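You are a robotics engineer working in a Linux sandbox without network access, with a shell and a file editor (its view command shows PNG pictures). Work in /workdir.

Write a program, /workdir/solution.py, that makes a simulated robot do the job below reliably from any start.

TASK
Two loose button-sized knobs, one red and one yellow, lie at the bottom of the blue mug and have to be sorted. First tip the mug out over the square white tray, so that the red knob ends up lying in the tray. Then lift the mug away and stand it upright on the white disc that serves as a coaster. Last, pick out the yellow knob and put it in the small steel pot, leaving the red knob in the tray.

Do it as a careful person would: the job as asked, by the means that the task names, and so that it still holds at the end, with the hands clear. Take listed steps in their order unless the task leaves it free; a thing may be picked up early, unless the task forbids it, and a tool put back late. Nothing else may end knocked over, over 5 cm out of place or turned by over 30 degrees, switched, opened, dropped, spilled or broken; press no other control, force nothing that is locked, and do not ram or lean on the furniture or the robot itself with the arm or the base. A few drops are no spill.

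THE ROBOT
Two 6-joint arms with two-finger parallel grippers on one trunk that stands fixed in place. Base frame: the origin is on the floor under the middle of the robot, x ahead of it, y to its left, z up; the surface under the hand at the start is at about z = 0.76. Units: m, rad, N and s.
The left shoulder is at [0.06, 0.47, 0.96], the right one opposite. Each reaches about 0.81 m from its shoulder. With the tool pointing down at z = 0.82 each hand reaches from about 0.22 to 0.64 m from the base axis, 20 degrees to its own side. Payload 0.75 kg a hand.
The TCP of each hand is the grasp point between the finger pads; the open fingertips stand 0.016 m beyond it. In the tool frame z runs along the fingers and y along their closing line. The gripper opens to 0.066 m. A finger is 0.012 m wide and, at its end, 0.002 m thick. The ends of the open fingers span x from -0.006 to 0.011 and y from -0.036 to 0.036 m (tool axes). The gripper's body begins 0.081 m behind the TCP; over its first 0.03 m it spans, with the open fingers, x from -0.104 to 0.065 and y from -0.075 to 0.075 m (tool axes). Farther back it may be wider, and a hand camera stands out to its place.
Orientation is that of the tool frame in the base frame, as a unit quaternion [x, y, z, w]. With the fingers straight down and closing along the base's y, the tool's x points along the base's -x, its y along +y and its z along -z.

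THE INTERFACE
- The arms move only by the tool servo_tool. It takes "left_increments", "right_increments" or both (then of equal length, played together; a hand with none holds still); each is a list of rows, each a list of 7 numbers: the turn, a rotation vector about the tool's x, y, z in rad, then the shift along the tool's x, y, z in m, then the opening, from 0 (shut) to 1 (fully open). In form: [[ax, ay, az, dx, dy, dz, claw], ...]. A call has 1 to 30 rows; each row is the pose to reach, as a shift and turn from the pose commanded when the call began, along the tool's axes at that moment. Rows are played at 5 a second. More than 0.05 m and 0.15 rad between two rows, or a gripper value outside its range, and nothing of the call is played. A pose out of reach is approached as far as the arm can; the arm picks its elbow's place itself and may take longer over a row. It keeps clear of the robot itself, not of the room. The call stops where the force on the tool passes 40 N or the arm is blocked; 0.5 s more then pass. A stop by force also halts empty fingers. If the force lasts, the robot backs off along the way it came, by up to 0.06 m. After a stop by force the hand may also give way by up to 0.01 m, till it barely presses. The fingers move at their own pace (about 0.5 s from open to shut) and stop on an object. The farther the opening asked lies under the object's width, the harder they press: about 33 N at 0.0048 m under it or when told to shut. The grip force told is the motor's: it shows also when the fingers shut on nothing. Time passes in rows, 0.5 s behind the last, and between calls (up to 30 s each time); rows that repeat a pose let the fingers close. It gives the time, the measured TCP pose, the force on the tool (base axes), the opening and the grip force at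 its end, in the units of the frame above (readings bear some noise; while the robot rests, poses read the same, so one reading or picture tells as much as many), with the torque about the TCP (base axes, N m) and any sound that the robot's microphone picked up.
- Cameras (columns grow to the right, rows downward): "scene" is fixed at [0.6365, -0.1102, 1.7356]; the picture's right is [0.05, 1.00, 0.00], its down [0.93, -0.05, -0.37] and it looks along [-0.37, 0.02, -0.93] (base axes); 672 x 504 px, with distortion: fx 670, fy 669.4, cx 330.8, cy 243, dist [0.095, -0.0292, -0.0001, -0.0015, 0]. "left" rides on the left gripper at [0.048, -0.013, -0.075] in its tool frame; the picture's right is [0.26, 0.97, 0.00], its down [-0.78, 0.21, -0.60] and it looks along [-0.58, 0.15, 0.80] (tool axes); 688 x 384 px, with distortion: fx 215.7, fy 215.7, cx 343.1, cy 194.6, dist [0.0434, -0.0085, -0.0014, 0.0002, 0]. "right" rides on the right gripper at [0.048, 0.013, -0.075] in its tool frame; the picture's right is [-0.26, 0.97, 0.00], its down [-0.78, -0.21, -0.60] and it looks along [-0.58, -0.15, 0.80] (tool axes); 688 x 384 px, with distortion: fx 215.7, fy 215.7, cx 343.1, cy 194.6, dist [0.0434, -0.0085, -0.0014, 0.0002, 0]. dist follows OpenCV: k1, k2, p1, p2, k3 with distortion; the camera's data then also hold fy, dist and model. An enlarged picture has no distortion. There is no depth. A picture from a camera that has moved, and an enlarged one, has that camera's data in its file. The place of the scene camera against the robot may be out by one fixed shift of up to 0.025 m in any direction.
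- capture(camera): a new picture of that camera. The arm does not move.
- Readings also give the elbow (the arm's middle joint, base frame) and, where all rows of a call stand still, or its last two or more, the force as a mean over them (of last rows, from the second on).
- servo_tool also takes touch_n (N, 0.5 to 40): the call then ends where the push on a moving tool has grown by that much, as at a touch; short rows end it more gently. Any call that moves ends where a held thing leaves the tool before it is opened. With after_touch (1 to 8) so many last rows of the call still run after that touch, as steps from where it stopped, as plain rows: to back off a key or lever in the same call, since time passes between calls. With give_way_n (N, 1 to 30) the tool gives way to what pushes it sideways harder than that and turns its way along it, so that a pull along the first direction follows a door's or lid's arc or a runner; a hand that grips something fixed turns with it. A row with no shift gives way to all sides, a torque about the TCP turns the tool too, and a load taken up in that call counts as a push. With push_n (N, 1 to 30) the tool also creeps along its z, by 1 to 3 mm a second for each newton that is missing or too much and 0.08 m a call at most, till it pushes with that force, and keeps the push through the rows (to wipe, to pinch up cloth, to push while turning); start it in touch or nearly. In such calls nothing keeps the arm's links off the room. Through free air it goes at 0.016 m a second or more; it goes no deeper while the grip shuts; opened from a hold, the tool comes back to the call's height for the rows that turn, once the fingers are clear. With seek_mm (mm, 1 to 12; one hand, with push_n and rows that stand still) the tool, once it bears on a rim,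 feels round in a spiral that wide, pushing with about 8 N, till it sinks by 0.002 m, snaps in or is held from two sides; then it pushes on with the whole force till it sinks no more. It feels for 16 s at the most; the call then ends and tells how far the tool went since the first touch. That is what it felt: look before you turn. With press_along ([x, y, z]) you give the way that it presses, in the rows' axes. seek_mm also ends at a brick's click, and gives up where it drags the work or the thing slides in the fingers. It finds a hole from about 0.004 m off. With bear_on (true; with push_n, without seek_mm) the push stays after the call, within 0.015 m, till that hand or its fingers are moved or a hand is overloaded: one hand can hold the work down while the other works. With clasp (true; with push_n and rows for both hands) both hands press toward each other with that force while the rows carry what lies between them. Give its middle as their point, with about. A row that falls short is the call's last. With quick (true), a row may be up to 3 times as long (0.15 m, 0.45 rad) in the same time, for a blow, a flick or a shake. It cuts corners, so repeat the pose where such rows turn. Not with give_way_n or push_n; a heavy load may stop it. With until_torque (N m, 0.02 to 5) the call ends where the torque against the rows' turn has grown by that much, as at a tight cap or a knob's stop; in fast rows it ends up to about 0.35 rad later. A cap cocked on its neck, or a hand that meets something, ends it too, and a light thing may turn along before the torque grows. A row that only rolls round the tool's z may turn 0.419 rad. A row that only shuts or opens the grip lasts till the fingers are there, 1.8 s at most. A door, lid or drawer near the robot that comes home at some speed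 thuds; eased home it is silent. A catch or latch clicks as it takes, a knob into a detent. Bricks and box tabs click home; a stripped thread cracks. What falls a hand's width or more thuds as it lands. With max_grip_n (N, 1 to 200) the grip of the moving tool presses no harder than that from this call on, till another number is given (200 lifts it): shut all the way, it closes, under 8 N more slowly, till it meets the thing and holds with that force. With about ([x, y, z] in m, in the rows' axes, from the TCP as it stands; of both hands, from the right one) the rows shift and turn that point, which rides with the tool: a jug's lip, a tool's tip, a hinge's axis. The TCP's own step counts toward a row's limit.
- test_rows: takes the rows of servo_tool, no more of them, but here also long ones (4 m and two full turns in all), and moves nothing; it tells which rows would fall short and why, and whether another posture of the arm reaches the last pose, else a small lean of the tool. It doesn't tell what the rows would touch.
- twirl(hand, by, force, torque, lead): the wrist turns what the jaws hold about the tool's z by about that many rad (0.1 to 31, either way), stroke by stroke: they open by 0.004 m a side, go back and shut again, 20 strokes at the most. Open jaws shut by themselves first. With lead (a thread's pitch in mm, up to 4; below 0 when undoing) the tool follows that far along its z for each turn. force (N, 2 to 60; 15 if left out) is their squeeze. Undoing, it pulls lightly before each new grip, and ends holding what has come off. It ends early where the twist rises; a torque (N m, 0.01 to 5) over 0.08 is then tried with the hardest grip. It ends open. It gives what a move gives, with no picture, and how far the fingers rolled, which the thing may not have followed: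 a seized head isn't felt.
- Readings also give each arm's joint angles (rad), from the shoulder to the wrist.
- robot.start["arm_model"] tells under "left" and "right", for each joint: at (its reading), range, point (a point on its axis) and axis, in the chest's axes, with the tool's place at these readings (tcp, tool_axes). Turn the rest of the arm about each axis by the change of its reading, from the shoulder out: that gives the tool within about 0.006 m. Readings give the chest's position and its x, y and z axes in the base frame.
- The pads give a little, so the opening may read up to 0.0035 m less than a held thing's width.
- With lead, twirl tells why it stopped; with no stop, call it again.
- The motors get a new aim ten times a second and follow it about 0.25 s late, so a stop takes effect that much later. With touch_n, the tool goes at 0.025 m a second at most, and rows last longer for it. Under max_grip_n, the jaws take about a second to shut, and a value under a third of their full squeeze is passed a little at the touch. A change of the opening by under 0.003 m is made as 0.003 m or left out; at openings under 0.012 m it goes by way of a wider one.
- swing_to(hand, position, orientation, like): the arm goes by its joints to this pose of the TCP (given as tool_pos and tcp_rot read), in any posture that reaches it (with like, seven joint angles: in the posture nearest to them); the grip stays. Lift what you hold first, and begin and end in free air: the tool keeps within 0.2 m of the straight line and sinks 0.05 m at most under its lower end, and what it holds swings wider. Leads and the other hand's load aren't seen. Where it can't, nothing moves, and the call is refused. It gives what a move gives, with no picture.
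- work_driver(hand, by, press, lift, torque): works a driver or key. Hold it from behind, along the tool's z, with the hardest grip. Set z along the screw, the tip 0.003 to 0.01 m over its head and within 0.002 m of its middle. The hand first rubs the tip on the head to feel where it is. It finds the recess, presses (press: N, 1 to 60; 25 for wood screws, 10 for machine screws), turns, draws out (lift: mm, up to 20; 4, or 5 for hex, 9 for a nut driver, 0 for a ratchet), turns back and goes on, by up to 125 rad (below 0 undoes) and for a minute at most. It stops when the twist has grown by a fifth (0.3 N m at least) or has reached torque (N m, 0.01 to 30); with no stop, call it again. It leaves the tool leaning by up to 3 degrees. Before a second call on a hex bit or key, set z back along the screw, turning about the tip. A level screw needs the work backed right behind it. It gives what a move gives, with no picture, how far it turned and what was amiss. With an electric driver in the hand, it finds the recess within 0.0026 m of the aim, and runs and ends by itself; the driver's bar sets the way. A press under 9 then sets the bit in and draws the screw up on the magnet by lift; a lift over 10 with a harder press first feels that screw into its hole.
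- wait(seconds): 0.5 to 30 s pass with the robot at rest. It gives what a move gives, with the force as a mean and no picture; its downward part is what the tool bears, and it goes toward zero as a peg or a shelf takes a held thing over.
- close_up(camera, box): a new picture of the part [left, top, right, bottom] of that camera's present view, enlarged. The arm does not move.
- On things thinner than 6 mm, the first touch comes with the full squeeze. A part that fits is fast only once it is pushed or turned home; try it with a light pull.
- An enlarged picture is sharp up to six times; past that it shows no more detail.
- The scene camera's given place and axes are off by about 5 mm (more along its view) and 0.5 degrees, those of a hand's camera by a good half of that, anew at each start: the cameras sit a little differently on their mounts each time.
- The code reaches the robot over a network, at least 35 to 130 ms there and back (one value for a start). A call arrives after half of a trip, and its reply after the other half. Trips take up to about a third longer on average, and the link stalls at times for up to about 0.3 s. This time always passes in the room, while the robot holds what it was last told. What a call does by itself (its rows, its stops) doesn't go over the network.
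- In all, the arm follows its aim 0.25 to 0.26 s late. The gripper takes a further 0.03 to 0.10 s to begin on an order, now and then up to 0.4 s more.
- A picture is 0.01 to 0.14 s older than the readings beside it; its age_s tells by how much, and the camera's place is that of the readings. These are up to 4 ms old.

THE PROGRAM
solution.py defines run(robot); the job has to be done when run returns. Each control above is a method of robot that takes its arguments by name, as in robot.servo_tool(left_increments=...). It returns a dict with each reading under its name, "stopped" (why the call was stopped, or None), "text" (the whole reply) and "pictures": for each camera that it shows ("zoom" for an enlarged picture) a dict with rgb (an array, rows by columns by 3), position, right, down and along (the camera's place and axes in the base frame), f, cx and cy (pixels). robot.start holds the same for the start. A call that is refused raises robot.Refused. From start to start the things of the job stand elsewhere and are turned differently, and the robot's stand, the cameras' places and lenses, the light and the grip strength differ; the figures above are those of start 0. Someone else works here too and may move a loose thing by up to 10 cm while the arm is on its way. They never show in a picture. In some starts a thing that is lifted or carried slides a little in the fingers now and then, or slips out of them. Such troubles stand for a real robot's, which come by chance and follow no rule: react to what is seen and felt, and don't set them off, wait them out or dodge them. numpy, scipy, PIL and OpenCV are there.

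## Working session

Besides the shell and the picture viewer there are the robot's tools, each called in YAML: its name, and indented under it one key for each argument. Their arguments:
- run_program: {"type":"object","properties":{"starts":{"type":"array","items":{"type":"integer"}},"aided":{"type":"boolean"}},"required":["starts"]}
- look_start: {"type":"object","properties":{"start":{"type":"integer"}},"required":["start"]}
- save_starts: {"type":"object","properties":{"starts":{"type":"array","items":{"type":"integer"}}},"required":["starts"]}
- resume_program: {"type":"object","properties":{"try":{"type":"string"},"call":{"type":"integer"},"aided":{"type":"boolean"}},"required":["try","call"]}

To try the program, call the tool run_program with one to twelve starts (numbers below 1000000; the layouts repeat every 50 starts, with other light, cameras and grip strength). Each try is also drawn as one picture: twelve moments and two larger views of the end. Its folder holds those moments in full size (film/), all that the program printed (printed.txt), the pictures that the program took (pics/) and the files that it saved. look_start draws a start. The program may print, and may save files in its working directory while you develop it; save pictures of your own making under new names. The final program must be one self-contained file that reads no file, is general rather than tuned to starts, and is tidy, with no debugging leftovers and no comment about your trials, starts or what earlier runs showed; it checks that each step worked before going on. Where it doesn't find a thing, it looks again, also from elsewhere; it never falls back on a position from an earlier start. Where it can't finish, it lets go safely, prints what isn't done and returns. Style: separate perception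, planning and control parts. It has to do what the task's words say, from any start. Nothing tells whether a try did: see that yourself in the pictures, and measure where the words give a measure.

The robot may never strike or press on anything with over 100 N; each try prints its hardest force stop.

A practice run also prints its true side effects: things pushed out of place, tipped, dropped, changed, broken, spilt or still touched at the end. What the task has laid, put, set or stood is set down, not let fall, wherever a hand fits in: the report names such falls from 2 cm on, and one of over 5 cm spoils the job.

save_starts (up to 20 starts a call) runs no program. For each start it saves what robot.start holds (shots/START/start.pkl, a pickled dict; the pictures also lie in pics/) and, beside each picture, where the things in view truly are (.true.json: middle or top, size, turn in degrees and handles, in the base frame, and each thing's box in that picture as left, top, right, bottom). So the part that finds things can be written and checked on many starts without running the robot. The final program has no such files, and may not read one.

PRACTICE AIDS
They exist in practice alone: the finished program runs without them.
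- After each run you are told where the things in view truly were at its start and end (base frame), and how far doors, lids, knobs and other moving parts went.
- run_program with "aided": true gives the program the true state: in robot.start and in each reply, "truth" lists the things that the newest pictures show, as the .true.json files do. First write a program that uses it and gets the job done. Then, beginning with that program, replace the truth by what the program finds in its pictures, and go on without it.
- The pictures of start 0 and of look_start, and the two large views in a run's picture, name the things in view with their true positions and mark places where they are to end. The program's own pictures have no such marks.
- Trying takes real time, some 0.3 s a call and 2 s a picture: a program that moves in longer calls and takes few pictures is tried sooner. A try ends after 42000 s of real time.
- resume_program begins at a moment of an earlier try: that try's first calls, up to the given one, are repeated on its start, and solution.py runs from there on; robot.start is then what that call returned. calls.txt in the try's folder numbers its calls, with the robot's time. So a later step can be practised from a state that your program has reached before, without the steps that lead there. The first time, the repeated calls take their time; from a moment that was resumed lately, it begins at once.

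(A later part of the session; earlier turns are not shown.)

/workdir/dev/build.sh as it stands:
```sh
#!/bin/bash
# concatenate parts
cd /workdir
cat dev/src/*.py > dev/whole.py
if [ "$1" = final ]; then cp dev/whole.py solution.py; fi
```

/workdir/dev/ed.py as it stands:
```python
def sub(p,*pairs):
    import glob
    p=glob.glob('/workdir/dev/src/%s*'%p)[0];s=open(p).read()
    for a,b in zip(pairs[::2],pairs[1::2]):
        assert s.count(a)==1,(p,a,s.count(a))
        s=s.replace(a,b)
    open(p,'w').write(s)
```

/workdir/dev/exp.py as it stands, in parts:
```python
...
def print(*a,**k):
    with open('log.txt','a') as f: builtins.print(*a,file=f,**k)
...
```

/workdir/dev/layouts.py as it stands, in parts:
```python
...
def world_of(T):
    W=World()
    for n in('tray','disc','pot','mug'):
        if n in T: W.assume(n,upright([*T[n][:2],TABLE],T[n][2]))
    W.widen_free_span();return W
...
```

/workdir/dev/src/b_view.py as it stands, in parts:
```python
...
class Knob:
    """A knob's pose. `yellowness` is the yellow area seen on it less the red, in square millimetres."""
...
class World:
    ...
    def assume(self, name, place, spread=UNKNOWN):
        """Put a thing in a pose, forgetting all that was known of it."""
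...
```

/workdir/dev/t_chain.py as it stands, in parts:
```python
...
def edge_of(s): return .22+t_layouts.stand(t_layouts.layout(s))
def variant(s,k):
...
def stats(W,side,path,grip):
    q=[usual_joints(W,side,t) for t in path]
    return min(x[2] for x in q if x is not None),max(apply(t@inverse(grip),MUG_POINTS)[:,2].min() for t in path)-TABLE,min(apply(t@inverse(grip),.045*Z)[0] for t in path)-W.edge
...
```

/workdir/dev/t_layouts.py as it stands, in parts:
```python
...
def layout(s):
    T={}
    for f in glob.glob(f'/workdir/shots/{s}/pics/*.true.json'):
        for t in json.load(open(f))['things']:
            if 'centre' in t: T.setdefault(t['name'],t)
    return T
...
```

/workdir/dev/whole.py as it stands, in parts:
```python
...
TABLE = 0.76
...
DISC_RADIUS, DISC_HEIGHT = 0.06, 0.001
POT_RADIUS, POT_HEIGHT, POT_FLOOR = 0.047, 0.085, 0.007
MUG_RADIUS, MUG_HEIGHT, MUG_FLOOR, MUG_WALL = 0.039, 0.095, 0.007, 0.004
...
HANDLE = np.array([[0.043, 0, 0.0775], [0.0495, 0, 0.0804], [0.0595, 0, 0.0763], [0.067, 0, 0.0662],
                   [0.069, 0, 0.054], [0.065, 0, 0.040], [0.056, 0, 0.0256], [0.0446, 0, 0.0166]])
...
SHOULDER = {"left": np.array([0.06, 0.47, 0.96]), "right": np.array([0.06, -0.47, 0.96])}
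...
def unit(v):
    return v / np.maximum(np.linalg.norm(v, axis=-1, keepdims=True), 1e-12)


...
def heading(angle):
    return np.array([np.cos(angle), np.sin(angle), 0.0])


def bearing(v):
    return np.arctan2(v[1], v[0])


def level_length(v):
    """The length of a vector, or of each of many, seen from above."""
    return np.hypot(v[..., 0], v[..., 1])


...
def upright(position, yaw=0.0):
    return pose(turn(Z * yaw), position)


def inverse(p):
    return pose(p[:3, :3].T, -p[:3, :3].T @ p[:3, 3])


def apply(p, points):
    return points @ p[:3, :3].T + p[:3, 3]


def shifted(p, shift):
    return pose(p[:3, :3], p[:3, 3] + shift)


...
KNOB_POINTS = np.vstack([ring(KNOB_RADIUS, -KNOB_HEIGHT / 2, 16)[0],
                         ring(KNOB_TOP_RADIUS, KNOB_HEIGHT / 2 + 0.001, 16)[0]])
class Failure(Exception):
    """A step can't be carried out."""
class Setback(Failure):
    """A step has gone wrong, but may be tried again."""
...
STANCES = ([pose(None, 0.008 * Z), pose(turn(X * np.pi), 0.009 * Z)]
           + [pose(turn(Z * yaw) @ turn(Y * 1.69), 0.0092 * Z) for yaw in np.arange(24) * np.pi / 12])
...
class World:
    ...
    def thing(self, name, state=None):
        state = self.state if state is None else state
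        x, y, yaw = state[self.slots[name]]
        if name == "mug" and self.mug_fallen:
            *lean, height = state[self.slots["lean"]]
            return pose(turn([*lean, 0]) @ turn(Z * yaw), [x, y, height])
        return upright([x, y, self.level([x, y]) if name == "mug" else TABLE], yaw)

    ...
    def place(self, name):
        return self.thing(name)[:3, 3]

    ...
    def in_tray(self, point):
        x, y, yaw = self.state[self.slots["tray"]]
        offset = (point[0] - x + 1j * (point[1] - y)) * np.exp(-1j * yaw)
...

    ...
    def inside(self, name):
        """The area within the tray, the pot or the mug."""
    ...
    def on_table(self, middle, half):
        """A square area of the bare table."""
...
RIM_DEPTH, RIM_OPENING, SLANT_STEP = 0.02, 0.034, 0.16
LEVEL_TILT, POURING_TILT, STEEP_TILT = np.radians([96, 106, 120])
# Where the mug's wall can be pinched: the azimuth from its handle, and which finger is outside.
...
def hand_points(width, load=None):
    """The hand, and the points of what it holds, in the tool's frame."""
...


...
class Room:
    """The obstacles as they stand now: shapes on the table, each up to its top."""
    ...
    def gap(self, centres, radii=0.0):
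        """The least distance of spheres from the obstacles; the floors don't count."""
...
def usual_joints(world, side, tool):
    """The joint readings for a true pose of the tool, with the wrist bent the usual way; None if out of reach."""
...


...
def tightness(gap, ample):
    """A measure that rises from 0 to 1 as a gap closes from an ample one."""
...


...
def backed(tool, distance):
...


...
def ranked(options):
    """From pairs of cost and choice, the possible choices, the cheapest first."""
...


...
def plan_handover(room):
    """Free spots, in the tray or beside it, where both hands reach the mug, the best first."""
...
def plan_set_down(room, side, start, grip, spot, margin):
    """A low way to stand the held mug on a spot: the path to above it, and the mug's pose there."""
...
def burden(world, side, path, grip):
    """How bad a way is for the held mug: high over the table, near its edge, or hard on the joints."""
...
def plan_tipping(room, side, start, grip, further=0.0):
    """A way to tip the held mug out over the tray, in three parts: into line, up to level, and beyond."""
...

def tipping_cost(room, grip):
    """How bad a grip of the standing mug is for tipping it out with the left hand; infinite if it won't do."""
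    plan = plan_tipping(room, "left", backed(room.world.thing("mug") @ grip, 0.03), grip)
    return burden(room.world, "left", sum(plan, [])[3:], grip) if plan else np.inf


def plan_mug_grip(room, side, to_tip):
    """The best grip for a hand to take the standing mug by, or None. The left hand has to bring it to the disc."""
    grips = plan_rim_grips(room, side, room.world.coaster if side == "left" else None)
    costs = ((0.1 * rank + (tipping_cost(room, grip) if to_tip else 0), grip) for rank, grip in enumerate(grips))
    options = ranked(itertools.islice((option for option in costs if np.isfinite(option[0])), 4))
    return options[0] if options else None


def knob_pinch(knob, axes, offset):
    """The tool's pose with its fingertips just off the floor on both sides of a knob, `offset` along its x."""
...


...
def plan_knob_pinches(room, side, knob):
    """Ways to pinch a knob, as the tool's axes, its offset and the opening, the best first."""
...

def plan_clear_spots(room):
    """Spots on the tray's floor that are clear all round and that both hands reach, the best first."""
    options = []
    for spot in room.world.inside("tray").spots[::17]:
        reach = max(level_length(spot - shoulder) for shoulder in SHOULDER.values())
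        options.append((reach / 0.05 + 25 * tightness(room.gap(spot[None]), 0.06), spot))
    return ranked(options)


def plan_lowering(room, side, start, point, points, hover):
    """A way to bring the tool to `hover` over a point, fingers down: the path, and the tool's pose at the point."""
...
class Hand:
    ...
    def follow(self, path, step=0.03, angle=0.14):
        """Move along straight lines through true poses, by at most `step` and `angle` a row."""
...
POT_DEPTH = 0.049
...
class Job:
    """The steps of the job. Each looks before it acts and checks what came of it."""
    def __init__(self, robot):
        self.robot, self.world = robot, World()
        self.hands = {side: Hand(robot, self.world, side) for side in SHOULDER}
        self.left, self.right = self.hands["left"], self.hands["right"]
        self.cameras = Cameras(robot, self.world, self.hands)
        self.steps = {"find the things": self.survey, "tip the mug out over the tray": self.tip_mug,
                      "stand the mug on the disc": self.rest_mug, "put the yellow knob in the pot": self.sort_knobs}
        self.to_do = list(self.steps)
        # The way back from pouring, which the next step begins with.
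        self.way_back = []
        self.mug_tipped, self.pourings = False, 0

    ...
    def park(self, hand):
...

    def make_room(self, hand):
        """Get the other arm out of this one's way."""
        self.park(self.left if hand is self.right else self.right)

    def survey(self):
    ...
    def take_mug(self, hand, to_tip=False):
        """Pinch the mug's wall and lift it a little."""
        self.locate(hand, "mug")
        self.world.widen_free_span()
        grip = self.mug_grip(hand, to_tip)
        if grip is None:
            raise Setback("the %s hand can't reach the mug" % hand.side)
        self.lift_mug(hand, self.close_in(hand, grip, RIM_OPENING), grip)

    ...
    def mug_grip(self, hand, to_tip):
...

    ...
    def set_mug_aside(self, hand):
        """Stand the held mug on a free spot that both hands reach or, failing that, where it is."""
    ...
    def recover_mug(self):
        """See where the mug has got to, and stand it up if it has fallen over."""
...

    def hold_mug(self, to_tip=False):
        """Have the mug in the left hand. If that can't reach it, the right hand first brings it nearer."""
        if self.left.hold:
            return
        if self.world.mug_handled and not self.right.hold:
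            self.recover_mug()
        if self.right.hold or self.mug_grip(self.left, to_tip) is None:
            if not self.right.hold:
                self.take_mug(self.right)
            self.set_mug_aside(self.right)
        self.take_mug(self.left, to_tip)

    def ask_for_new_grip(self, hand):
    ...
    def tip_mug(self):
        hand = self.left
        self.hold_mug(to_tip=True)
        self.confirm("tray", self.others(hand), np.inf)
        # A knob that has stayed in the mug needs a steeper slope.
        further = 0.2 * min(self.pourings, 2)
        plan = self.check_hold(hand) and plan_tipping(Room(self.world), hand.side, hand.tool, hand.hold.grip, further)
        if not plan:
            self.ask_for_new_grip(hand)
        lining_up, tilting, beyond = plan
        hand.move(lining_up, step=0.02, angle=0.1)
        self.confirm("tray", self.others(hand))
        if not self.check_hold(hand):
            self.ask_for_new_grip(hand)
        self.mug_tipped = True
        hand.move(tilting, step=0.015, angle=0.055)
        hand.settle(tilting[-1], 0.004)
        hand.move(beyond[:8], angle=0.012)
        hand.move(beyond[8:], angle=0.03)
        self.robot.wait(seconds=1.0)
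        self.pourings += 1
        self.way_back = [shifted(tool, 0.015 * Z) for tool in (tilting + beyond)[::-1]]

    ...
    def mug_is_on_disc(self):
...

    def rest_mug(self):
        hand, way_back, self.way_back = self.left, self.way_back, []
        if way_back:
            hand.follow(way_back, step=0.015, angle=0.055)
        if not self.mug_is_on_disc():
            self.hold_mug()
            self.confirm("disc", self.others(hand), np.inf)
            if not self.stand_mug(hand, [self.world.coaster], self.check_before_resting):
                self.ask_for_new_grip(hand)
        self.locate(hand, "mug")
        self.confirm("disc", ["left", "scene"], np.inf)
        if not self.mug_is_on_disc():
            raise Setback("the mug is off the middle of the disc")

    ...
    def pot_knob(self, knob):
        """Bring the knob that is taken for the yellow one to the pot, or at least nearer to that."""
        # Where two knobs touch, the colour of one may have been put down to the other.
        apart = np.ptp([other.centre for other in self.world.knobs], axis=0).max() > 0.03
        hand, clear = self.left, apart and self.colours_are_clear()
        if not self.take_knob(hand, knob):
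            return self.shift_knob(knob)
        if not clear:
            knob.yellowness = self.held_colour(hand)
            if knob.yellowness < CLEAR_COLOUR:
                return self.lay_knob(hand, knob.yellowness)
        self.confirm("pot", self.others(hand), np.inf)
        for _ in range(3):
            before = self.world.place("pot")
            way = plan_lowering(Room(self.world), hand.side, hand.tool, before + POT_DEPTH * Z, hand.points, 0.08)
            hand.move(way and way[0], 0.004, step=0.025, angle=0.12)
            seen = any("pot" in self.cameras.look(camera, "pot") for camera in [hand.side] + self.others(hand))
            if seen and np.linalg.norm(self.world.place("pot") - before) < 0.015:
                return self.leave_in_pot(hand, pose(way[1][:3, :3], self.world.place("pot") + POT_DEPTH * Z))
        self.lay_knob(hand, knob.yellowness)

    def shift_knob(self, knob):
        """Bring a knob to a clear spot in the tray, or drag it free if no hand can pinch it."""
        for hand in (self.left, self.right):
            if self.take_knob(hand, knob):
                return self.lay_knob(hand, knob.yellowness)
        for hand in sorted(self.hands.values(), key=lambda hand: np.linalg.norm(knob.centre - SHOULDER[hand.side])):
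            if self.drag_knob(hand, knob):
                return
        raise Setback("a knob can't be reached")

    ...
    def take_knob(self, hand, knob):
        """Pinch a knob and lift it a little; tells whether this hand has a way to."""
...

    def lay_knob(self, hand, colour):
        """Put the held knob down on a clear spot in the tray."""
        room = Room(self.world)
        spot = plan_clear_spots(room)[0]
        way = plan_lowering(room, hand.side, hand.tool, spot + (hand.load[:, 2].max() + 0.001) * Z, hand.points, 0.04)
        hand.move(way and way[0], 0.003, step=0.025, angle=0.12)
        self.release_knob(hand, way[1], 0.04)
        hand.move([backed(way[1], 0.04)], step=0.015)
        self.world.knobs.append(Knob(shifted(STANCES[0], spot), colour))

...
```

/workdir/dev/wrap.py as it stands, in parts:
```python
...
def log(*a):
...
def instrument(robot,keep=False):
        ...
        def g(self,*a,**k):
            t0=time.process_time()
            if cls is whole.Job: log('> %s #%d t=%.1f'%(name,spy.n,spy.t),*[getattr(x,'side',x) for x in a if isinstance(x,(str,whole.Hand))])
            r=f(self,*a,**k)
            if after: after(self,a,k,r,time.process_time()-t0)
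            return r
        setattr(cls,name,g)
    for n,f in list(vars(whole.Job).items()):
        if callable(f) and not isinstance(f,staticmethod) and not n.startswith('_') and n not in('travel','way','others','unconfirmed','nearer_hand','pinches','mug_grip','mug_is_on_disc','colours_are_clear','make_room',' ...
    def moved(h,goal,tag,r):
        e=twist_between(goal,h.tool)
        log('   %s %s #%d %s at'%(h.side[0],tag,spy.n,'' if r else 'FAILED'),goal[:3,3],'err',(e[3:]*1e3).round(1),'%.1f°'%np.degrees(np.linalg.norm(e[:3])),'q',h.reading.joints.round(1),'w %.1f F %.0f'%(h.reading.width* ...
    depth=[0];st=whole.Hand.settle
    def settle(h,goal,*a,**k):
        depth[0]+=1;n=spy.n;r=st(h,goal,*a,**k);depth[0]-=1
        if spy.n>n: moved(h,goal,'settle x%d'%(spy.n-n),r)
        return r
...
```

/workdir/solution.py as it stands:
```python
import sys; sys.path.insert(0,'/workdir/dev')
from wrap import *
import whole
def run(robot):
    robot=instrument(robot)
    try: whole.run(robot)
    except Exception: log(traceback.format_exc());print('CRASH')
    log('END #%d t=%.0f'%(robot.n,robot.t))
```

```bash
cd /workdir && sed -n 158,222p dev/src/c_plan.py; cat dev/layouts.py dev/t_layouts.py | head -80; python3 - <<'E'
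import sys;sys.path.insert(0,'dev')
from layouts import *
import t_chain
for s in (49,38,20):
    print(s,{k:v.round(3).tolist() for k,v in layout(s).items()},t_chain.edge_of(s))
for k in range(1,9):
    print(k,{n:v.round(3).tolist() for n,v in t_chain.variant(49,k).items()})
E
```

```text
def transit(room, side, start, goal, points, margin):
    """A way between two poses, lifted over what stands between; None if there is none.

    The joints lead the tool's turn. Its way is straight if the arm allows, and else led by the joints too.
    """
    world = room.world
    ends = [usual_joints(world, side, tool) for tool in (start, goal)]
    if ends[0] is None or ends[1] is None:
        return None
    count = int(max(2, np.abs(ends[1] - ends[0]).max() / 0.13, np.linalg.norm((goal - start)[:3, 3]) / 0.02))
    for straight in ([0, 1, 2], [2]):
        path = []
        for share in np.linspace(0, 1, count + 1):
            tool = world.true_tool(side, ends[0] + share * (ends[1] - ends[0]))
            tool[straight, 3] = (start + share * (goal - start))[straight, 3]
            path.append(tool)
        path = room.raised(side, path, points, margin) + [goal]
        if all(world.joints_for(side, tool, ends[0]) is not None for tool in path) and track(world, side, path[3:]):
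            return path
    return None


def backed(tool, distance):
    return shifted(tool, -distance * tool[:3, 2])


def vantages(world, side, target, distance):
    """Poses from which the hand's camera has a clear view of a point, the steepest first."""
    outward = bearing(target - SHOULDER[side])
    choices = itertools.product((-0.15, 0.1, 0.35, 0.6), (0, 0.6, -0.6))
    for lean, swerve in sorted(choices, key=lambda choice: choice[0] + 0.3 * abs(choice[1])):
        axes = pointing(outward + swerve, lean)
        tool = pose(axes, target - axes @ (CAMERA_IN_TOOL + distance * unit(np.array([-0.2, 0, 1]))))
        joints = posture(world, side, tool)
        if joints is not None and joints[2] > LOWEST[2] + 0.15:
            yield tool


def rim_grip(azimuth, sign, slant=0.0):
    """A pinch of the mug's wall, as the tool's pose in the mug's frame. With a slant the fingers come from outside."""
    outward, half = heading(azimuth), (RIM_DEPTH + FINGERTIP[2]) / 2
    axes = turn(slant * np.cross(Z, outward)) @ np.c_[np.cross(sign * outward, -Z), sign * outward, -Z]
    middle = (MUG_RADIUS - 0.0025) * outward + (MUG_HEIGHT - half) * Z
    return pose(axes, middle + (half * np.cos(slant) - FINGERTIP[2]) * axes[:, 2])


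def rim_grip_cost(room, side, mug, grip, above=0.08):
    """How awkward it is to take or leave the mug so; infinite if it can't be done."""
    tool = mug @ grip
    joints = [posture(room.world, side, backed(tool, distance)) for distance in (0, above)]
    gap = room.clearance(side, tool, hand_points(RIM_OPENING)) if joints[0] is not None and joints[1] is not None else 0
    return strain(joints[1]) + stretch(joints[1]) / 5 + 3 * tightness(gap, 0.025) if gap > 0.004 else np.inf


def ranked(options):
    """From pairs of cost and choice, the possible choices, the cheapest first."""
    return [choice for cost, choice in sorted(options, key=lambda option: option[0]) if np.isfinite(cost)]


def standing_poses(room, side, grip, spot):
    """The poses in which the mug, so held, can be left on a spot, each after its cost."""
    for yaw in np.arange(24) * np.pi / 12:
        mug = upright(spot, yaw)
        gap = room.gap(apply(mug, MUG_POINTS))
import sys,json,glob; sys.path.insert(0,'/workdir/dev')
from t_world import *
def layout(s):
    T={}
    for f in sorted(glob.glob('/workdir/shots/%d/pics/*.true.json'%s)):
        j=json.load(open(f)); j=j if isinstance(j,list) else j.get('things',j)
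        T.update(truths(j))
    return T
def world_of(T):
    W=World()
    for n in('tray','disc','pot','mug'):
        if n in T: W.assume(n,upright([*T[n][:2],TABLE],T[n][2]))
    W.widen_free_span();return W
if __name__=='__main__':
    for s in range(30):
        T=layout(s);W=world_of(T)
        sp=plan_handover(Room(W,without=['mug']))[0]
        print(s,*['%s %.3f %.3f'%(n,*T[n][:2])+(' %3.0f'%np.degrees(wrap(4*T[n][2])/4) if n=='tray' else '') for n in('tray','disc','pot','mug') if n in T],'span',np.round(W.free_span,2),'spot',sp[:2].round(2),'L %.2f R %.2f'%tuple(level_length(sp-x) for x in SHOULDER.values()))
import json,glob,numpy as np
def layout(s):
    T={}
    for f in glob.glob(f'/workdir/shots/{s}/pics/*.true.json'):
        for t in json.load(open(f))['things']:
            if 'centre' in t: T.setdefault(t['name'],t)
    return T
def stand(T):
    for n,x in (('cassette recorder stop key',.53),('cassette recorder play key',.53),('mixer third channel fader',.554),('mixer fifth channel fader',.554)):
        if n in T: return round(T[n]['centre'][0]-x,3)
if __name__=='__main__':
  for s in range(50):
    T=layout(s);d=stand(T)
    tr=T['badge tub'];a=np.radians(tr['yaw']);h=.12*(abs(np.cos(a))+abs(np.sin(a)))
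    m=T['mug'];mx=m['centre'][0]-.019*np.cos(np.radians(m['yaw']))
    g=lambda n:T[n]['centre'] if n in T else [np.nan]*3
    print('%2d stand %.2f | tray c %.3f y %.2f near %.3f far %.3f | pot near %.3f y %.2f| disc near %.3f far %.3f y %.2f | mug near %.3f far %.3f'%(s,d,tr['centre'][0]-d,tr['centre'][1],tr['centre'][0]-h-d,tr['centre'][0]+h-d,g('cleaning pot')[0]-.047-d,g('cleaning pot')[1],g('blank disc')[0]-.06-d,g('blank disc')[0]+.06-d,g('blank disc')[1],mx-.039-d,mx+.039-d))
49 {'mug': [0.463, -0.43, -0.506], 'tray': [0.375, -0.18, -3.002], 'disc': [0.48, 0.02, -1.571], 'pot': [0.406, 0.151, -2.391]} 0.27
38 {'mug': [0.438, -0.406, 2.409], 'tray': [0.381, -0.15, -1.676], 'disc': [0.43, 0.12, -1.571], 'pot': [0.276, 0.12, 1.798]} 0.22
20 {'mug': [0.454, -0.385, 0.14], 'tray': [0.426, -0.106, -1.501], 'disc': [0.477, 0.142, 1.606], 'pot': [0.334, 0.161, 2.653]} 0.27
1 {'mug': [0.463, -0.43, 4.372], 'tray': [0.424, -0.258, -3.002], 'disc': [0.48, 0.02, -1.571], 'pot': [0.406, 0.151, -2.391]}
2 {'mug': [0.463, -0.43, -0.506], 'tray': [0.375, -0.18, -3.002], 'disc': [0.48, 0.02, -1.571], 'pot': [0.406, 0.151, -2.391]}
3 {'mug': [0.463, -0.43, -0.506], 'tray': [0.375, -0.18, -3.002], 'disc': [0.48, 0.02, -1.571], 'pot': [0.406, 0.151, -2.391]}
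4 {'mug': [0.463, -0.43, 1.89], 'tray': [0.424, -0.226, -3.002], 'disc': [0.48, 0.02, -1.571], 'pot': [0.406, 0.151, -2.391]}
5 {'mug': [0.463, -0.43, 0.886], 'tray': [0.421, -0.176, -3.002], 'disc': [0.48, 0.02, -1.571], 'pot': [0.406, 0.151, -2.391]}
6 {'mug': [0.463, -0.43, -0.506], 'tray': [0.375, -0.18, -3.002], 'disc': [0.48, 0.02, -1.571], 'pot': [0.406, 0.151, -2.391]}
7 {'mug': [0.463, -0.43, -0.506], 'tray': [0.375, -0.18, -3.002], 'disc': [0.48, 0.02, -1.571], 'pot': [0.406, 0.151, -2.391]}
8 {'mug': [0.463, -0.43, 6.526], 'tray': [0.37, -0.267, -3.002], 'disc': [0.48, 0.02, -1.571], 'pot': [0.406, 0.151, -2.391]}
```

```bash
cd /workdir && cp -r dev/src dev/src_v3_backup && grep -n "def inside\|def on_table\|def around\|def level\|def in_tray\|def coaster\|def widen_free_span" -A14 dev/src/b_view.py | sed -n 1,110p; grep -n "fingers #\|PRINT" runs/051_start99/log.txt | head
```

```text
553:    def coaster(self):
554-        """Where the mug is to stand."""
555-        return self.place("disc") + DISC_HEIGHT * Z
556-
557-    def confirmed(self, name):
558-        """Whether two cameras have seen a thing at its present place."""
559-        return name in self.known and len(self.witnesses[name]) > 1
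560-
561:    def in_tray(self, point):
562-        x, y, yaw = self.state[self.slots["tray"]]
563-        offset = (point[0] - x + 1j * (point[1] - y)) * np.exp(-1j * yaw)
564-        return "tray" in self.known and max(abs(offset.real), abs(offset.imag)) < TRAY_HALF
565-
566-    def on_disc(self, point):
567-        return "disc" in self.known and level_length(point[:2] - self.place("disc")[:2]) < DISC_RADIUS
568-
569:    def level(self, point):
570-        """The height of the surface under a point."""
571-        return TABLE + TRAY_FLOOR * self.in_tray(point) + DISC_HEIGHT * self.on_disc(point)
572-
573:    def inside(self, name):
574-        """The area within the tray, the pot or the mug."""
575-        axis = np.arange(-0.108, 0.109, 0.003)
576-        grid = np.array([(x, y, 0) for x in axis for y in axis])
577-        if name == "tray":
578-            spots = grid + TRAY_FLOOR * Z
579-            border = np.array([(x, y, TRAY_HEIGHT) for x in (-0.117, 0.117) for y in (-0.117, 0.117)])
580-        else:
581-            floor, top = (POT_FLOOR, POT_HEIGHT) if name == "pot" else (MUG_FLOOR, MUG_HEIGHT)
582-            spots = grid[level_length(grid) < RADII[name] - 0.011] + floor * Z
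583-            border = ring(RADII[name] - 0.003, top, 24)[0]
584-        place = self.thing(name)
585-        return Area(apply(place, spots), apply(place, border), self.screens() if name == "tray" else [])
586-
587-    def screens(self):
--
592:    def on_table(self, middle, half):
593-        """A square area of the bare table."""
594-        axis = np.arange(-half, half, 0.003)
595-        spots = np.array([(middle[0] + x, middle[1] + y, TABLE) for x in axis for y in axis])
596-        bare = np.abs(apply(inverse(self.thing("tray")), spots)[:, :2]).max(axis=1) > TRAY_HALF + 0.007
597-        for name in self.known & {"mug", "pot"}:
598-            bare &= level_length(spots - self.place(name)) > RADII[name] + 0.007
599-        corners = np.array([(x, y, 0) for x in (-1, 1) for y in (-1, 1)]) * (half + 0.02)
600-        return Area(spots[bare & (spots[:, 0] < self.free_span[1])], corners + [*middle[:2], TABLE], self.screens())
601-
602:    def around(self, knob):
603-        """The area close round a knob."""
604-        area = self.inside("tray") if self.in_tray(knob.centre) else self.on_table(knob.centre, 0.04)
605-        return area._replace(spots=area.spots[np.linalg.norm(area.spots - knob.centre, axis=1) < 0.04], least_fit=0.42)
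606-
607-    def drift_share(self, side, joints):
608-        return np.exp(-(np.linalg.norm(joints - self.seen_from[side]) / 1.0) ** 2)
609-
610-    def true_tool(self, side, joints, state=None):
611-        state = self.state if state is None else state
612-        tool = shifted(tool_at(side, joints + state[self.slots[side, "joints"]]), state[self.slots[side, "foot"]])
613-        return nudged(tool, self.drift_share(side, joints) * state[self.slots[side, "drift"]])
614-
615-    def joints_for(self, side, tool, near):
616-        """The joint readings, nearest to `near`, at which the tool truly has this pose; None if out of reach."""
--
655:    def widen_free_span(self):
656-        """Where things stand, the table is free. A broad thing may overhang its near edge, though."""
657-        for name in self.known:
658-            near = self.place(name)[0] - min(RADII[name], FOOTHOLD)
659-            far = apply(self.thing(name), OUTLINES[name](Z).points)[:, 0].max() + 0.005
660-            self.free_span = [min(self.free_span[0], near), max(self.free_span[1], far)]
661-
662-    def age(self, view):
663-        """Let the drift fade with the change of posture, and allow that the things have crept."""
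664-        for name in self.known:
665-            self.covariance[self.slots[name], self.slots[name]] += np.square([0.001, 0.001, 0.008])
666-        if view.reading is not None:
667-            side, joints = view.reading[:2]
668-            slots, share = self.slots[side, "drift"], self.drift_share(side, joints)
669-            self.state[slots] *= share
27:   fingers #24 left True [-2.2 -1.6  1.9  0.3  0.6 -3.4]
34:   fingers #29 right True [ 2.  -1.9 -2.1 -1.2  1.5  1.7]
76:PRINT #57 t=90 Trying again: the left hand can't reach the mug.
123:PRINT #86 t=145 Trying again: the left hand can't reach the mug.
170:PRINT #115 t=200 Trying again: the left hand can't reach the mug.
217:PRINT #144 t=255 Trying again: the left hand can't reach the mug.
264:PRINT #173 t=309 Trying again: the left hand can't reach the mug.
310:PRINT #201 t=362 Trying again: the left hand can't reach the mug.
311:PRINT #201 t=362 Stopping: dev: looping. Not done: tip the mug out over the tray; stand the mug on the disc; put the yellow knob in the pot.
```

```bash
cd /workdir && python3 - <<'E'
import sys;sys.path.insert(0,'dev')
from layouts import *
import t_chain
for s,k in [(49,0),(49,1),(49,4),(49,5),(49,8),(38,0),(38,1),(38,4),(38,5),(38,8),(20,1),(20,4)]:
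    T=t_chain.variant(s,k);W=world_of(T);W.assume('mug',upright(W.coaster,0))
    sp=plan_clear_spots(Room(W))[0];kn=Knob(shifted(STANCES[0],sp),0)
    P=plan_knob_pinches(Room(W),'left',kn)
    o=''
    if P:
        t=knob_pinch(kn,P[0].axes,P[0].offset);o='elbow %.2f lean %.2f'%(usual_joints(W,'left',t)[2],np.arccos(-t[2,2]))
    print(s,k,T['tray'][:2].round(3),sp[:2].round(3),'reach %.3f'%level_length(sp-SHOULDER['left']),len(P),o)
E
```

```text
49 0 [ 0.375 -0.18 ] [ 0.323 -0.13 ] reach 0.655 84 elbow 0.93 lean 0.45
49 1 [ 0.424 -0.258] [ 0.372 -0.208] reach 0.746 0 
49 4 [ 0.424 -0.226] [ 0.363 -0.183] reach 0.720 0 
49 5 [ 0.421 -0.176] [ 0.361 -0.133] reach 0.674 48 elbow 0.73 lean 0.45
49 8 [ 0.37  -0.267] [ 0.318 -0.217] reach 0.734 0 
38 0 [ 0.381 -0.15 ] [ 0.33  -0.087] reach 0.619 194 elbow 0.82 lean 0.22
38 1 [ 0.324 -0.087] [ 0.273 -0.024] reach 0.538 456 elbow 1.12 lean 0.00
38 4 [ 0.365 -0.189] [ 0.314 -0.126] reach 0.648 90 elbow 0.99 lean 0.45
38 5 [ 0.36  -0.197] [ 0.309 -0.134] reach 0.653 80 elbow 0.94 lean 0.45
38 8 [ 0.334 -0.164] [ 0.283 -0.101] reach 0.613 176 elbow 0.88 lean 0.22
20 1 [ 0.385 -0.126] [ 0.324 -0.073] reach 0.604 248 elbow 0.97 lean 0.22
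20 4 [ 0.401 -0.169] [ 0.34  -0.116] reach 0.649 102 elbow 0.98 lean 0.45
```

```bash
cd /workdir && python3 - <<'E'
import sys;sys.path.insert(0,'dev')
from ed import sub
sub('c_',
'''def tipping_cost(room, grip):
    """How bad a grip of the standing mug is for tipping it out with the left hand; infinite if it won't do."""
    plan = plan_tipping(room, "left", backed(room.world.thing("mug") @ grip, 0.03), grip)
    return burden(room.world, "left", sum(plan, [])[3:], grip) if plan else np.inf
''','''def tipping_cost(room, side, grip):
    """How bad a grip of the standing mug is for tipping it out; infinite if it won't do."""
    plan = plan_tipping(room, side, backed(room.world.thing("mug") @ grip, 0.03), grip)
    return burden(room.world, side, sum(plan, [])[3:], grip) if plan else np.inf
''',
'''    costs = ((0.1 * rank + (tipping_cost(room, grip) if to_tip else 0), grip) for rank, grip in enumerate(grips))
''','''    costs = ((0.1 * rank + (tipping_cost(room, side, grip) if to_tip else 0), grip) for rank, grip in enumerate(grips))
''',
'''def plan_clear_spots(room):
    """Spots on the tray's floor that are clear all round and that both hands reach, the best first."""
    options = []
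    for spot in room.world.inside("tray").spots[::17]:
        reach = max(level_length(spot - shoulder) for shoulder in SHOULDER.values())
        options.append((reach / 0.05 + 25 * tightness(room.gap(spot[None]), 0.06), spot))
    return ranked(options)
''','''def plan_clear_spot(room, relay=False):
    """A spot in the tray that is clear all round and near both arms.

    For a knob that only changes hands there, it is on the table instead if the tray lies too far to one side.
    """
    def reach(spot):
        return max(level_length(spot - shoulder) for shoulder in SHOULDER.values())

    def best(area):
        return min(area.spots[::17], key=lambda spot: reach(spot) / 0.05 + 25 * tightness(room.gap(spot[None]), 0.06))

    spot = best(room.world.inside("tray"))
    if relay and reach(spot) > KNOB_REACH:
        return best(room.world.on_table([room.world.free_span[0] + 0.15, 0], 0.1))
    return spot
''',
'''LEVEL_TILT, POURING''','''# How far from its shoulder, seen from above, a hand can pinch a knob.
KNOB_REACH = 0.67
LEVEL_TILT, POURING''')
sub('e_',
'''        # The way back from pouring, which the next step begins with.
        self.way_back = []
''','''        # The hand that tips the mug, and its way back from pouring, which the next step begins with.
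        self.pourer, self.way_back = self.left, []
''',
'''    def make_room(self, hand):
        """Get the other arm out of this one's way."""
        self.park(self.left if hand is self.right else self.right)
''','''    def partner(self, hand):
        return self.left if hand is self.right else self.right

    def make_room(self, hand):
        """Get the other arm out of this one's way."""
        self.park(self.partner(hand))
''',
'''        if grip is None:
            raise Setback("the %s hand can't reach the mug" % hand.side)
''','''        if grip is None and to_tip:
            self.pourer = self.partner(hand)
            raise Setback("the %s hand has no way to tip the mug out" % hand.side)
        if grip is None:
            raise Setback("the %s hand can't reach the mug" % hand.side)
''',
'''    def hold_mug(self, to_tip=False):
        """Have the mug in the left hand. If that can't reach it, the right hand first brings it nearer."""
        if self.left.hold:
            return
        if self.world.mug_handled and not self.right.hold:
            self.recover_mug()
        if self.right.hold or self.mug_grip(self.left, to_tip) is None:
            if not self.right.hold:
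                self.take_mug(self.right)
            self.set_mug_aside(self.right)
        self.take_mug(self.left, to_tip)
''','''    def hold_mug(self, hand, to_tip=False):
        """Have the mug in a hand. If that can't reach it, the other hand first brings it nearer."""
        helper = self.partner(hand)
        if hand.hold:
            return
        if self.world.mug_handled and not helper.hold:
            self.recover_mug()
        if helper.hold or self.mug_grip(hand, to_tip) is None:
            if not helper.hold:
                self.take_mug(helper)
            self.set_mug_aside(helper)
        self.take_mug(hand, to_tip)
''',
'''        hand = self.left
        self.hold_mug(to_tip=True)
''','''        hand = self.pourer
        self.hold_mug(hand, to_tip=True)
''',
'''            hand.follow(way_back, step=0.015, angle=0.055)
        if not self.mug_is_on_disc():
            self.hold_mug()
''','''            self.pourer.follow(way_back, step=0.015, angle=0.055)
        if not self.mug_is_on_disc():
            self.hold_mug(hand)
''',
'''            return self.shift_knob(knob)
''','''            return self.shift_knob(knob, relay=True)
''',
'''    def shift_knob(self, knob):
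        """Bring a knob to a clear spot in the tray, or drag it free if no hand can pinch it."""
        for hand in (self.left, self.right):
            if self.take_knob(hand, knob):
                return self.lay_knob(hand, knob.yellowness)
''','''    def shift_knob(self, knob, relay=False):
        """Bring a knob to a clear spot, or drag it free if no hand can pinch it."""
        for hand in (self.left, self.right):
            if self.take_knob(hand, knob):
                return self.lay_knob(hand, knob.yellowness, relay)
''',
'''    def lay_knob(self, hand, colour):
        """Put the held knob down on a clear spot in the tray."""
        room = Room(self.world)
        spot = plan_clear_spots(room)[0]
''','''    def lay_knob(self, hand, colour, relay=False):
        """Put the held knob down on a clear spot: in the tray, unless it is to be relayed and has to lie nearer."""
        room = Room(self.world)
        spot = plan_clear_spot(room, relay)
''')
E
dev/build.sh; sed -i "s/'view_tray_from_right')/'view_tray_from_right','partner')/" dev/wrap.py
cat > dev/chain_impl.py <<'E'
from whole import *
def take(W,side,r,key,to_tip,stats):
    grip=plan_mug_grip(Room(W,without=['mug']),side,to_tip)
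    if grip is not None:
        tool=W.thing('mug')@grip;r[key]=(stats(W,side,[backed(tool,.075)],grip)[0],0);return grip
def stand(W,side,start,grip,spots):
    room=Room(W)
    way=next(filter(None,(plan_set_down(room,side,start,grip,s,m) for s,m in itertools.product(spots,(.02,.008)))),None)
    if way is None: raise Failure('no set down')
    return way
def aside(W,start,g,r,stats):
    path,mug=stand(W,'right',start,g,plan_handover(Room(W)));r['carry']=stats(W,'right',path,g)
    r['hgap']=level_length(apply(mug,HANDLE)-W.place('pot')).min()-POT_RADIUS;W.assume('mug',mug);r['spot']=mug[:2,3]
def chain(W,r,stats):
    side='left';grip=take(W,'left',r,'takeL',True,stats)
    if grip is None:
        g=take(W,'right',r,'takeR',False,stats)
        if g is None: raise Failure('R no grip')
        start=backed(W.thing('mug')@g,.03);W.known.discard('mug');aside(W,start,g,r,stats)
        grip=take(W,'left',r,'takeL',True,stats)
        if grip is None:
            side='right';grip=take(W,'right',r,'takeR',True,stats);print(r['case'],'right pours; spot',r['spot'])
            if grip is None: raise Failure('no pourer')
    start=backed(W.thing('mug')@grip,.03);W.known.discard('mug')
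    plan=plan_tipping(Room(W),side,start,grip)
    for k,p in zip(('line','tilt','beyond'),plan): r[k]=stats(W,side,p,grip)
    m=plan[2][5]@inverse(grip);lip=apply(m,MUG_HEIGHT*Z-MUG_RADIUS*heading(bearing(grip[:3,3])))
    r['lip']=lip[2]-TABLE;r['miss']=level_length(lip+.045*unit(m[:3,2]*[1,1,0])-W.place('tray'))
    start=shifted(plan[1][0],.015*Z)
    if side=='right':
        aside(W,start,grip,r,stats);grip=take(W,'left',r,'takeL',False,stats)
        if grip is None: raise Failure('L no grip after R pour')
        start=backed(W.thing('mug')@grip,.03);W.known.discard('mug')
    path,mug=stand(W,'left',start,grip,[W.place('disc')+DISC_HEIGHT*Z]);r['disc']=stats(W,'left',path,grip)
    r['dgap']=level_length(apply(mug,HANDLE)-W.place('pot')).min()-POT_RADIUS
    W.assume('mug',mug)
    spot=plan_clear_spot(Room(W),True);knob=Knob(shifted(STANCES[0],spot),0);W.knobs=[]
    if not W.in_tray(spot): print(r['case'],'relay on table',spot.round(3),'gap %.3f'%Room(W).gap(spot[None]))
    r['shift']=[level_length(spot-x) for x in SHOULDER.values()]
    P=plan_knob_pinches(Room(W),'left',knob)
    if not P: raise Failure('L cannot reach clear spot')
    t=knob_pinch(knob,P[0].axes,P[0].offset);r['pinch_elbow']=usual_joints(W,'left',backed(t,.045))[2]
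    pts=hand_points(.02,apply(inverse(inverse(knob.place)@t),KNOB_POINTS))
    if plan_lowering(Room(W),'left',backed(t,.035),W.place('pot')+POT_DEPTH*Z,pts,.08) is None: raise Failure('no way to pot')
    if not plan_knob_pinches(Room(W),'right',knob): raise Failure('R cannot reach clear spot')
E
time python3 dev/t_chain.py r1 0 49,0 49,1 49,4 49,5 49,8 49,9 49,12 49,13 38,4 38,5
```

```text
(49, 4) right pours; spot [ 0.39 -0.05]
(49, 4) relay on table [ 0.402 -0.043  0.76 ] gap 0.061
(49, 9) right pours; spot [0.34 0.01]
(49, 9) relay on table [0.346 0.002 0.76 ] gap 0.096
(49, 13) right pours; spot [0.35 0.01]
(49, 13) relay on table [0.353 0.002 0.76 ] gap 0.090
(49, 1) right pours; spot [ 0.39 -0.05]
(49, 1) relay on table [ 0.402 -0.043  0.76 ] gap 0.061
(49, 5) right pours; spot [ 0.37 -0.12]
(49, 8) right pours; spot [0.34 0.01]
(49, 8) relay on table [0.345 0.002 0.76 ] gap 0.097
(49, 12) relay on table [0.362 0.002 0.76 ] gap 0.081
cases 10 time med 7.2 max 11.5 fails [((49, 5), 'L no grip after R pour')]
takeR   n=10 elbow min 1.10 p10 1.13 med 1.44 n<.8: 0 | height med 0.000 p90 0.000 max 0.000 n>.07: 0 worst (49, 13) (49, 0)
carry   n=10 elbow min 1.10 p10 1.13 med 1.19 n<.8: 0 | height med 0.051 p90 0.055 max 0.086 n>.07: 1 worst (49, 0) (38, 5)
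takeL   n=9 elbow min 0.47 p10 0.47 med 1.17 n<.8: 2 | height med 0.000 p90 0.000 max 0.000 n>.07: 0 worst (49, 1) (49, 0)
line    n=10 elbow min 1.02 p10 1.09 med 1.19 n<.8: 0 | height med 0.050 p90 0.058 max 0.058 n>.07: 0 worst (38, 5) (49, 0)
tilt    n=10 elbow min 1.02 p10 1.09 med 1.55 n<.8: 0 | height med 0.040 p90 0.058 max 0.058 n>.07: 0 worst (38, 5) (49, 0)
beyond  n=10 elbow min 1.14 p10 1.15 med 1.95 n<.8: 0 | height med 0.058 p90 0.112 max 0.119 n>.07: 4 worst (38, 5) (49, 12)
disc    n=9 elbow min 0.65 p10 0.65 med 0.68 n<.8: 7 | height med 0.031 p90 0.073 max 0.073 n>.07: 2 worst (49, 1) (49, 0)
carry mug middle beyond edge pct 0/10/25/50 [0.07  0.07  0.073 0.095] n<.03: 0 n<0: 0
line mug middle beyond edge pct 0/10/25/50 [0.027 0.066 0.07  0.084] n<.03: 1 n<0: 0
tilt mug middle beyond edge pct 0/10/25/50 [0.033 0.075 0.092 0.11 ] n<.03: 0 n<0: 0
beyond mug middle beyond edge pct 0/10/25/50 [0.08  0.103 0.11  0.126] n<.03: 0 n<0: 0
disc mug middle beyond edge pct 0/10/25/50 [0.033 0.063 0.07  0.087] n<.03: 0 n<0: 0
spot beyond edge [(np.float64(0.07), (49, 0)), (np.float64(0.07), (49, 8)), (np.float64(0.07), (49, 9)), (np.float64(0.08), (49, 13)), (np.float64(0.09), (49, 12))]
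pinch elbow [(0.92, (49, 1)), (0.92, (49, 4)), (0.94, (49, 12)), (0.99, (49, 13)), (1.02, (49, 8)), (1.02, (49, 9)), (1.08, (38, 5)), (1.08, (49, 0))]
hgap [0.037 0.043 0.06 ]
dgap [0.065 0.065 0.065]
miss [0.024 0.082 0.108]
lip [0.041 0.072 0.078]
real	0m39.801s
user	1m14.982s
sys	0m0.074s
```

```bash
cd /workdir && grep -n "free_span\|FOOTHOLD" dev/src/*.py; python3 dev/t_layouts.py | awk '{print $3}' | sort | uniq -c
```

```text
dev/src/b_view.py:267:FOOTHOLD = 0.075
dev/src/b_view.py:532:        self.free_span = [np.inf, -np.inf]
dev/src/b_view.py:600:        return Area(spots[bare & (spots[:, 0] < self.free_span[1])], corners + [*middle[:2], TABLE], self.screens())
dev/src/b_view.py:655:    def widen_free_span(self):
dev/src/b_view.py:658:            near = self.place(name)[0] - min(RADII[name], FOOTHOLD)
dev/src/b_view.py:660:            self.free_span = [min(self.free_span[0], near), max(self.free_span[1], far)]
dev/src/c_plan.py:63:                          Obstacle(DEVICE_TOP, lambda p: world.free_span[1] - p[:, 0]),
dev/src/c_plan.py:298:        if gap > 0.012 and (spot[2] > TABLE or x > world.free_span[0] + MUG_RADIUS):
dev/src/c_plan.py:330:    height, overhang = bodies[..., 2].min(axis=1).max() - TABLE, world.free_span[0] - bodies[..., 0].min()
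dev/src/c_plan.py:462:        return best(room.world.on_table([room.world.free_span[0] + 0.15, 0], 0.1))
dev/src/e_job.py:109:        self.world.widen_free_span()
dev/src/e_job.py:165:        self.world.widen_free_span()
     44 0.00
      6 0.05
```

run_program:
  starts: [99]
  aided: true

```text
start 99: the program ran to its end; ended at 215 s after 134 calls; force stops 0; side effects: none; picture: runs/052_start99/film.png
truly, at the start (base frame, m): mug middle [0.48, -0.439, 0.807], turned -29.0 degrees; badge tub middle [0.375, -0.18, 0.775], turned -172.0 degrees; spare knob middle [0.454, -0.425, 0.775], turned -29.0 degrees; badge tub top [0.375, -0.18, 0.763], turned -172.0 degrees; blank disc middle [0.48, 0.02, 0.761], turned -90.0 degrees; spare knob middle [0.474, -0.435, 0.775], turned -29.0 degrees; cleaning pot middle [0.406, 0.151, 0.803], turned -137.0 degrees; desk headphones lead middle [0.483, 0.583, 0.763]; desk headphones middle [0.52, 0.63, 0.797], turned 90.0 degrees; charging pad middle [0.64, 0.335, 0.766], turned -90.0 degrees; mixer fifth channel fader middle [0.604, -0.381, 0.829], slid to 0.0 (shut 0.0, open 0.066); mixer fourth channel fader middle [0.604, -0.327, 0.829], slid to 0.0 (shut 0.0, open 0.066); cell tester lid middle [0.603, 0.19, 0.82], turned to -0.0 degrees (shut 0.0, open 100.0); mixer sixth channel fader middle [0.604, -0.435, 0.829], slid to 0.0 (shut 0.0, open 0.066); mixer third channel fader middle [0.604, -0.273, 0.829], slid to 0.0 (shut 0.0, open 0.066); mixer second channel fader middle [0.604, -0.219, 0.829], slid to 0.0 (shut 0.0, open 0.066)
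truly, at the end (base frame, m): mug middle [0.486, 0.036, 0.809], turned 79.0 degrees; badge tub middle [0.375, -0.18, 0.775], turned -172.0 degrees; spare knob middle [0.395, -0.267, 0.773], turned 144.0 degrees; badge tub top [0.375, -0.18, 0.763], turned -172.0 degrees; blank disc middle [0.481, 0.019, 0.761], turned -90.0 degrees; spare knob middle [0.395, 0.121, 0.773], turned -142.0 degrees; cleaning pot middle [0.406, 0.151, 0.803], turned -137.0 degrees
truly, parts that move: mixer fifth channel fader slides from 0 (shut) to 66 (open) mm: 0 at the start, 0 to 0 on the way, 0 at the end; mixer fourth channel fader slides from 0 (shut) to 66 (open) mm: 0 at the start, 0 to 0 on the way, 0 at the end; cell tester lid turns from 0 (shut) to 100 (open) degrees: -0 at the start, -0 to -0 on the way, -0 at the end; mixer sixth channel fader slides from 0 (shut) to 66 (open) mm: 0 at the start, 0 to 0 on the way, 0 at the end; mixer third channel fader slides from 0 (shut) to 66 (open) mm: 0 at the start, 0 to 0 on the way, 0 at the end; mixer second channel fader slides from 0 (shut) to 66 (open) mm: 0 at the start, 0 to 0 on the way, 0 at the end; cassette recorder stop key slides from 0 (shut) to 3 (open) mm: -0 at the start, -0 to -0 on the way, -0 at the end; cassette recorder forward key slides from 0 (shut) to 3 (open) mm: -0 at the start, -0 to -0 on the way, -0 at the end
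```

```bash
cd /workdir && cat > dev/drv_right.py <<'E'
import sys; sys.path.insert(0,'/workdir/dev')
from wrap import *
import whole
def run(robot):
    ji=whole.Job.__init__
    def jinit(j,r): ji(j,r);j.pourer=j.right
    whole.Job.__init__=jinit
    whole.KNOB_REACH=0.3
    tk=whole.Job.take_knob;first=[1]
    def take_knob(j,h,k):
        if h.side=='left' and j.world.in_tray(k.centre): return False
        return tk(j,h,k)
    whole.Job.take_knob=take_knob
    robot=instrument(robot)
    try: whole.run(robot)
    except Exception: log(traceback.format_exc());print('CRASH')
    log('END #%d t=%.0f'%(robot.n,robot.t))
E
cp dev/drv_right.py solution.py
```

```text
(no output)
```

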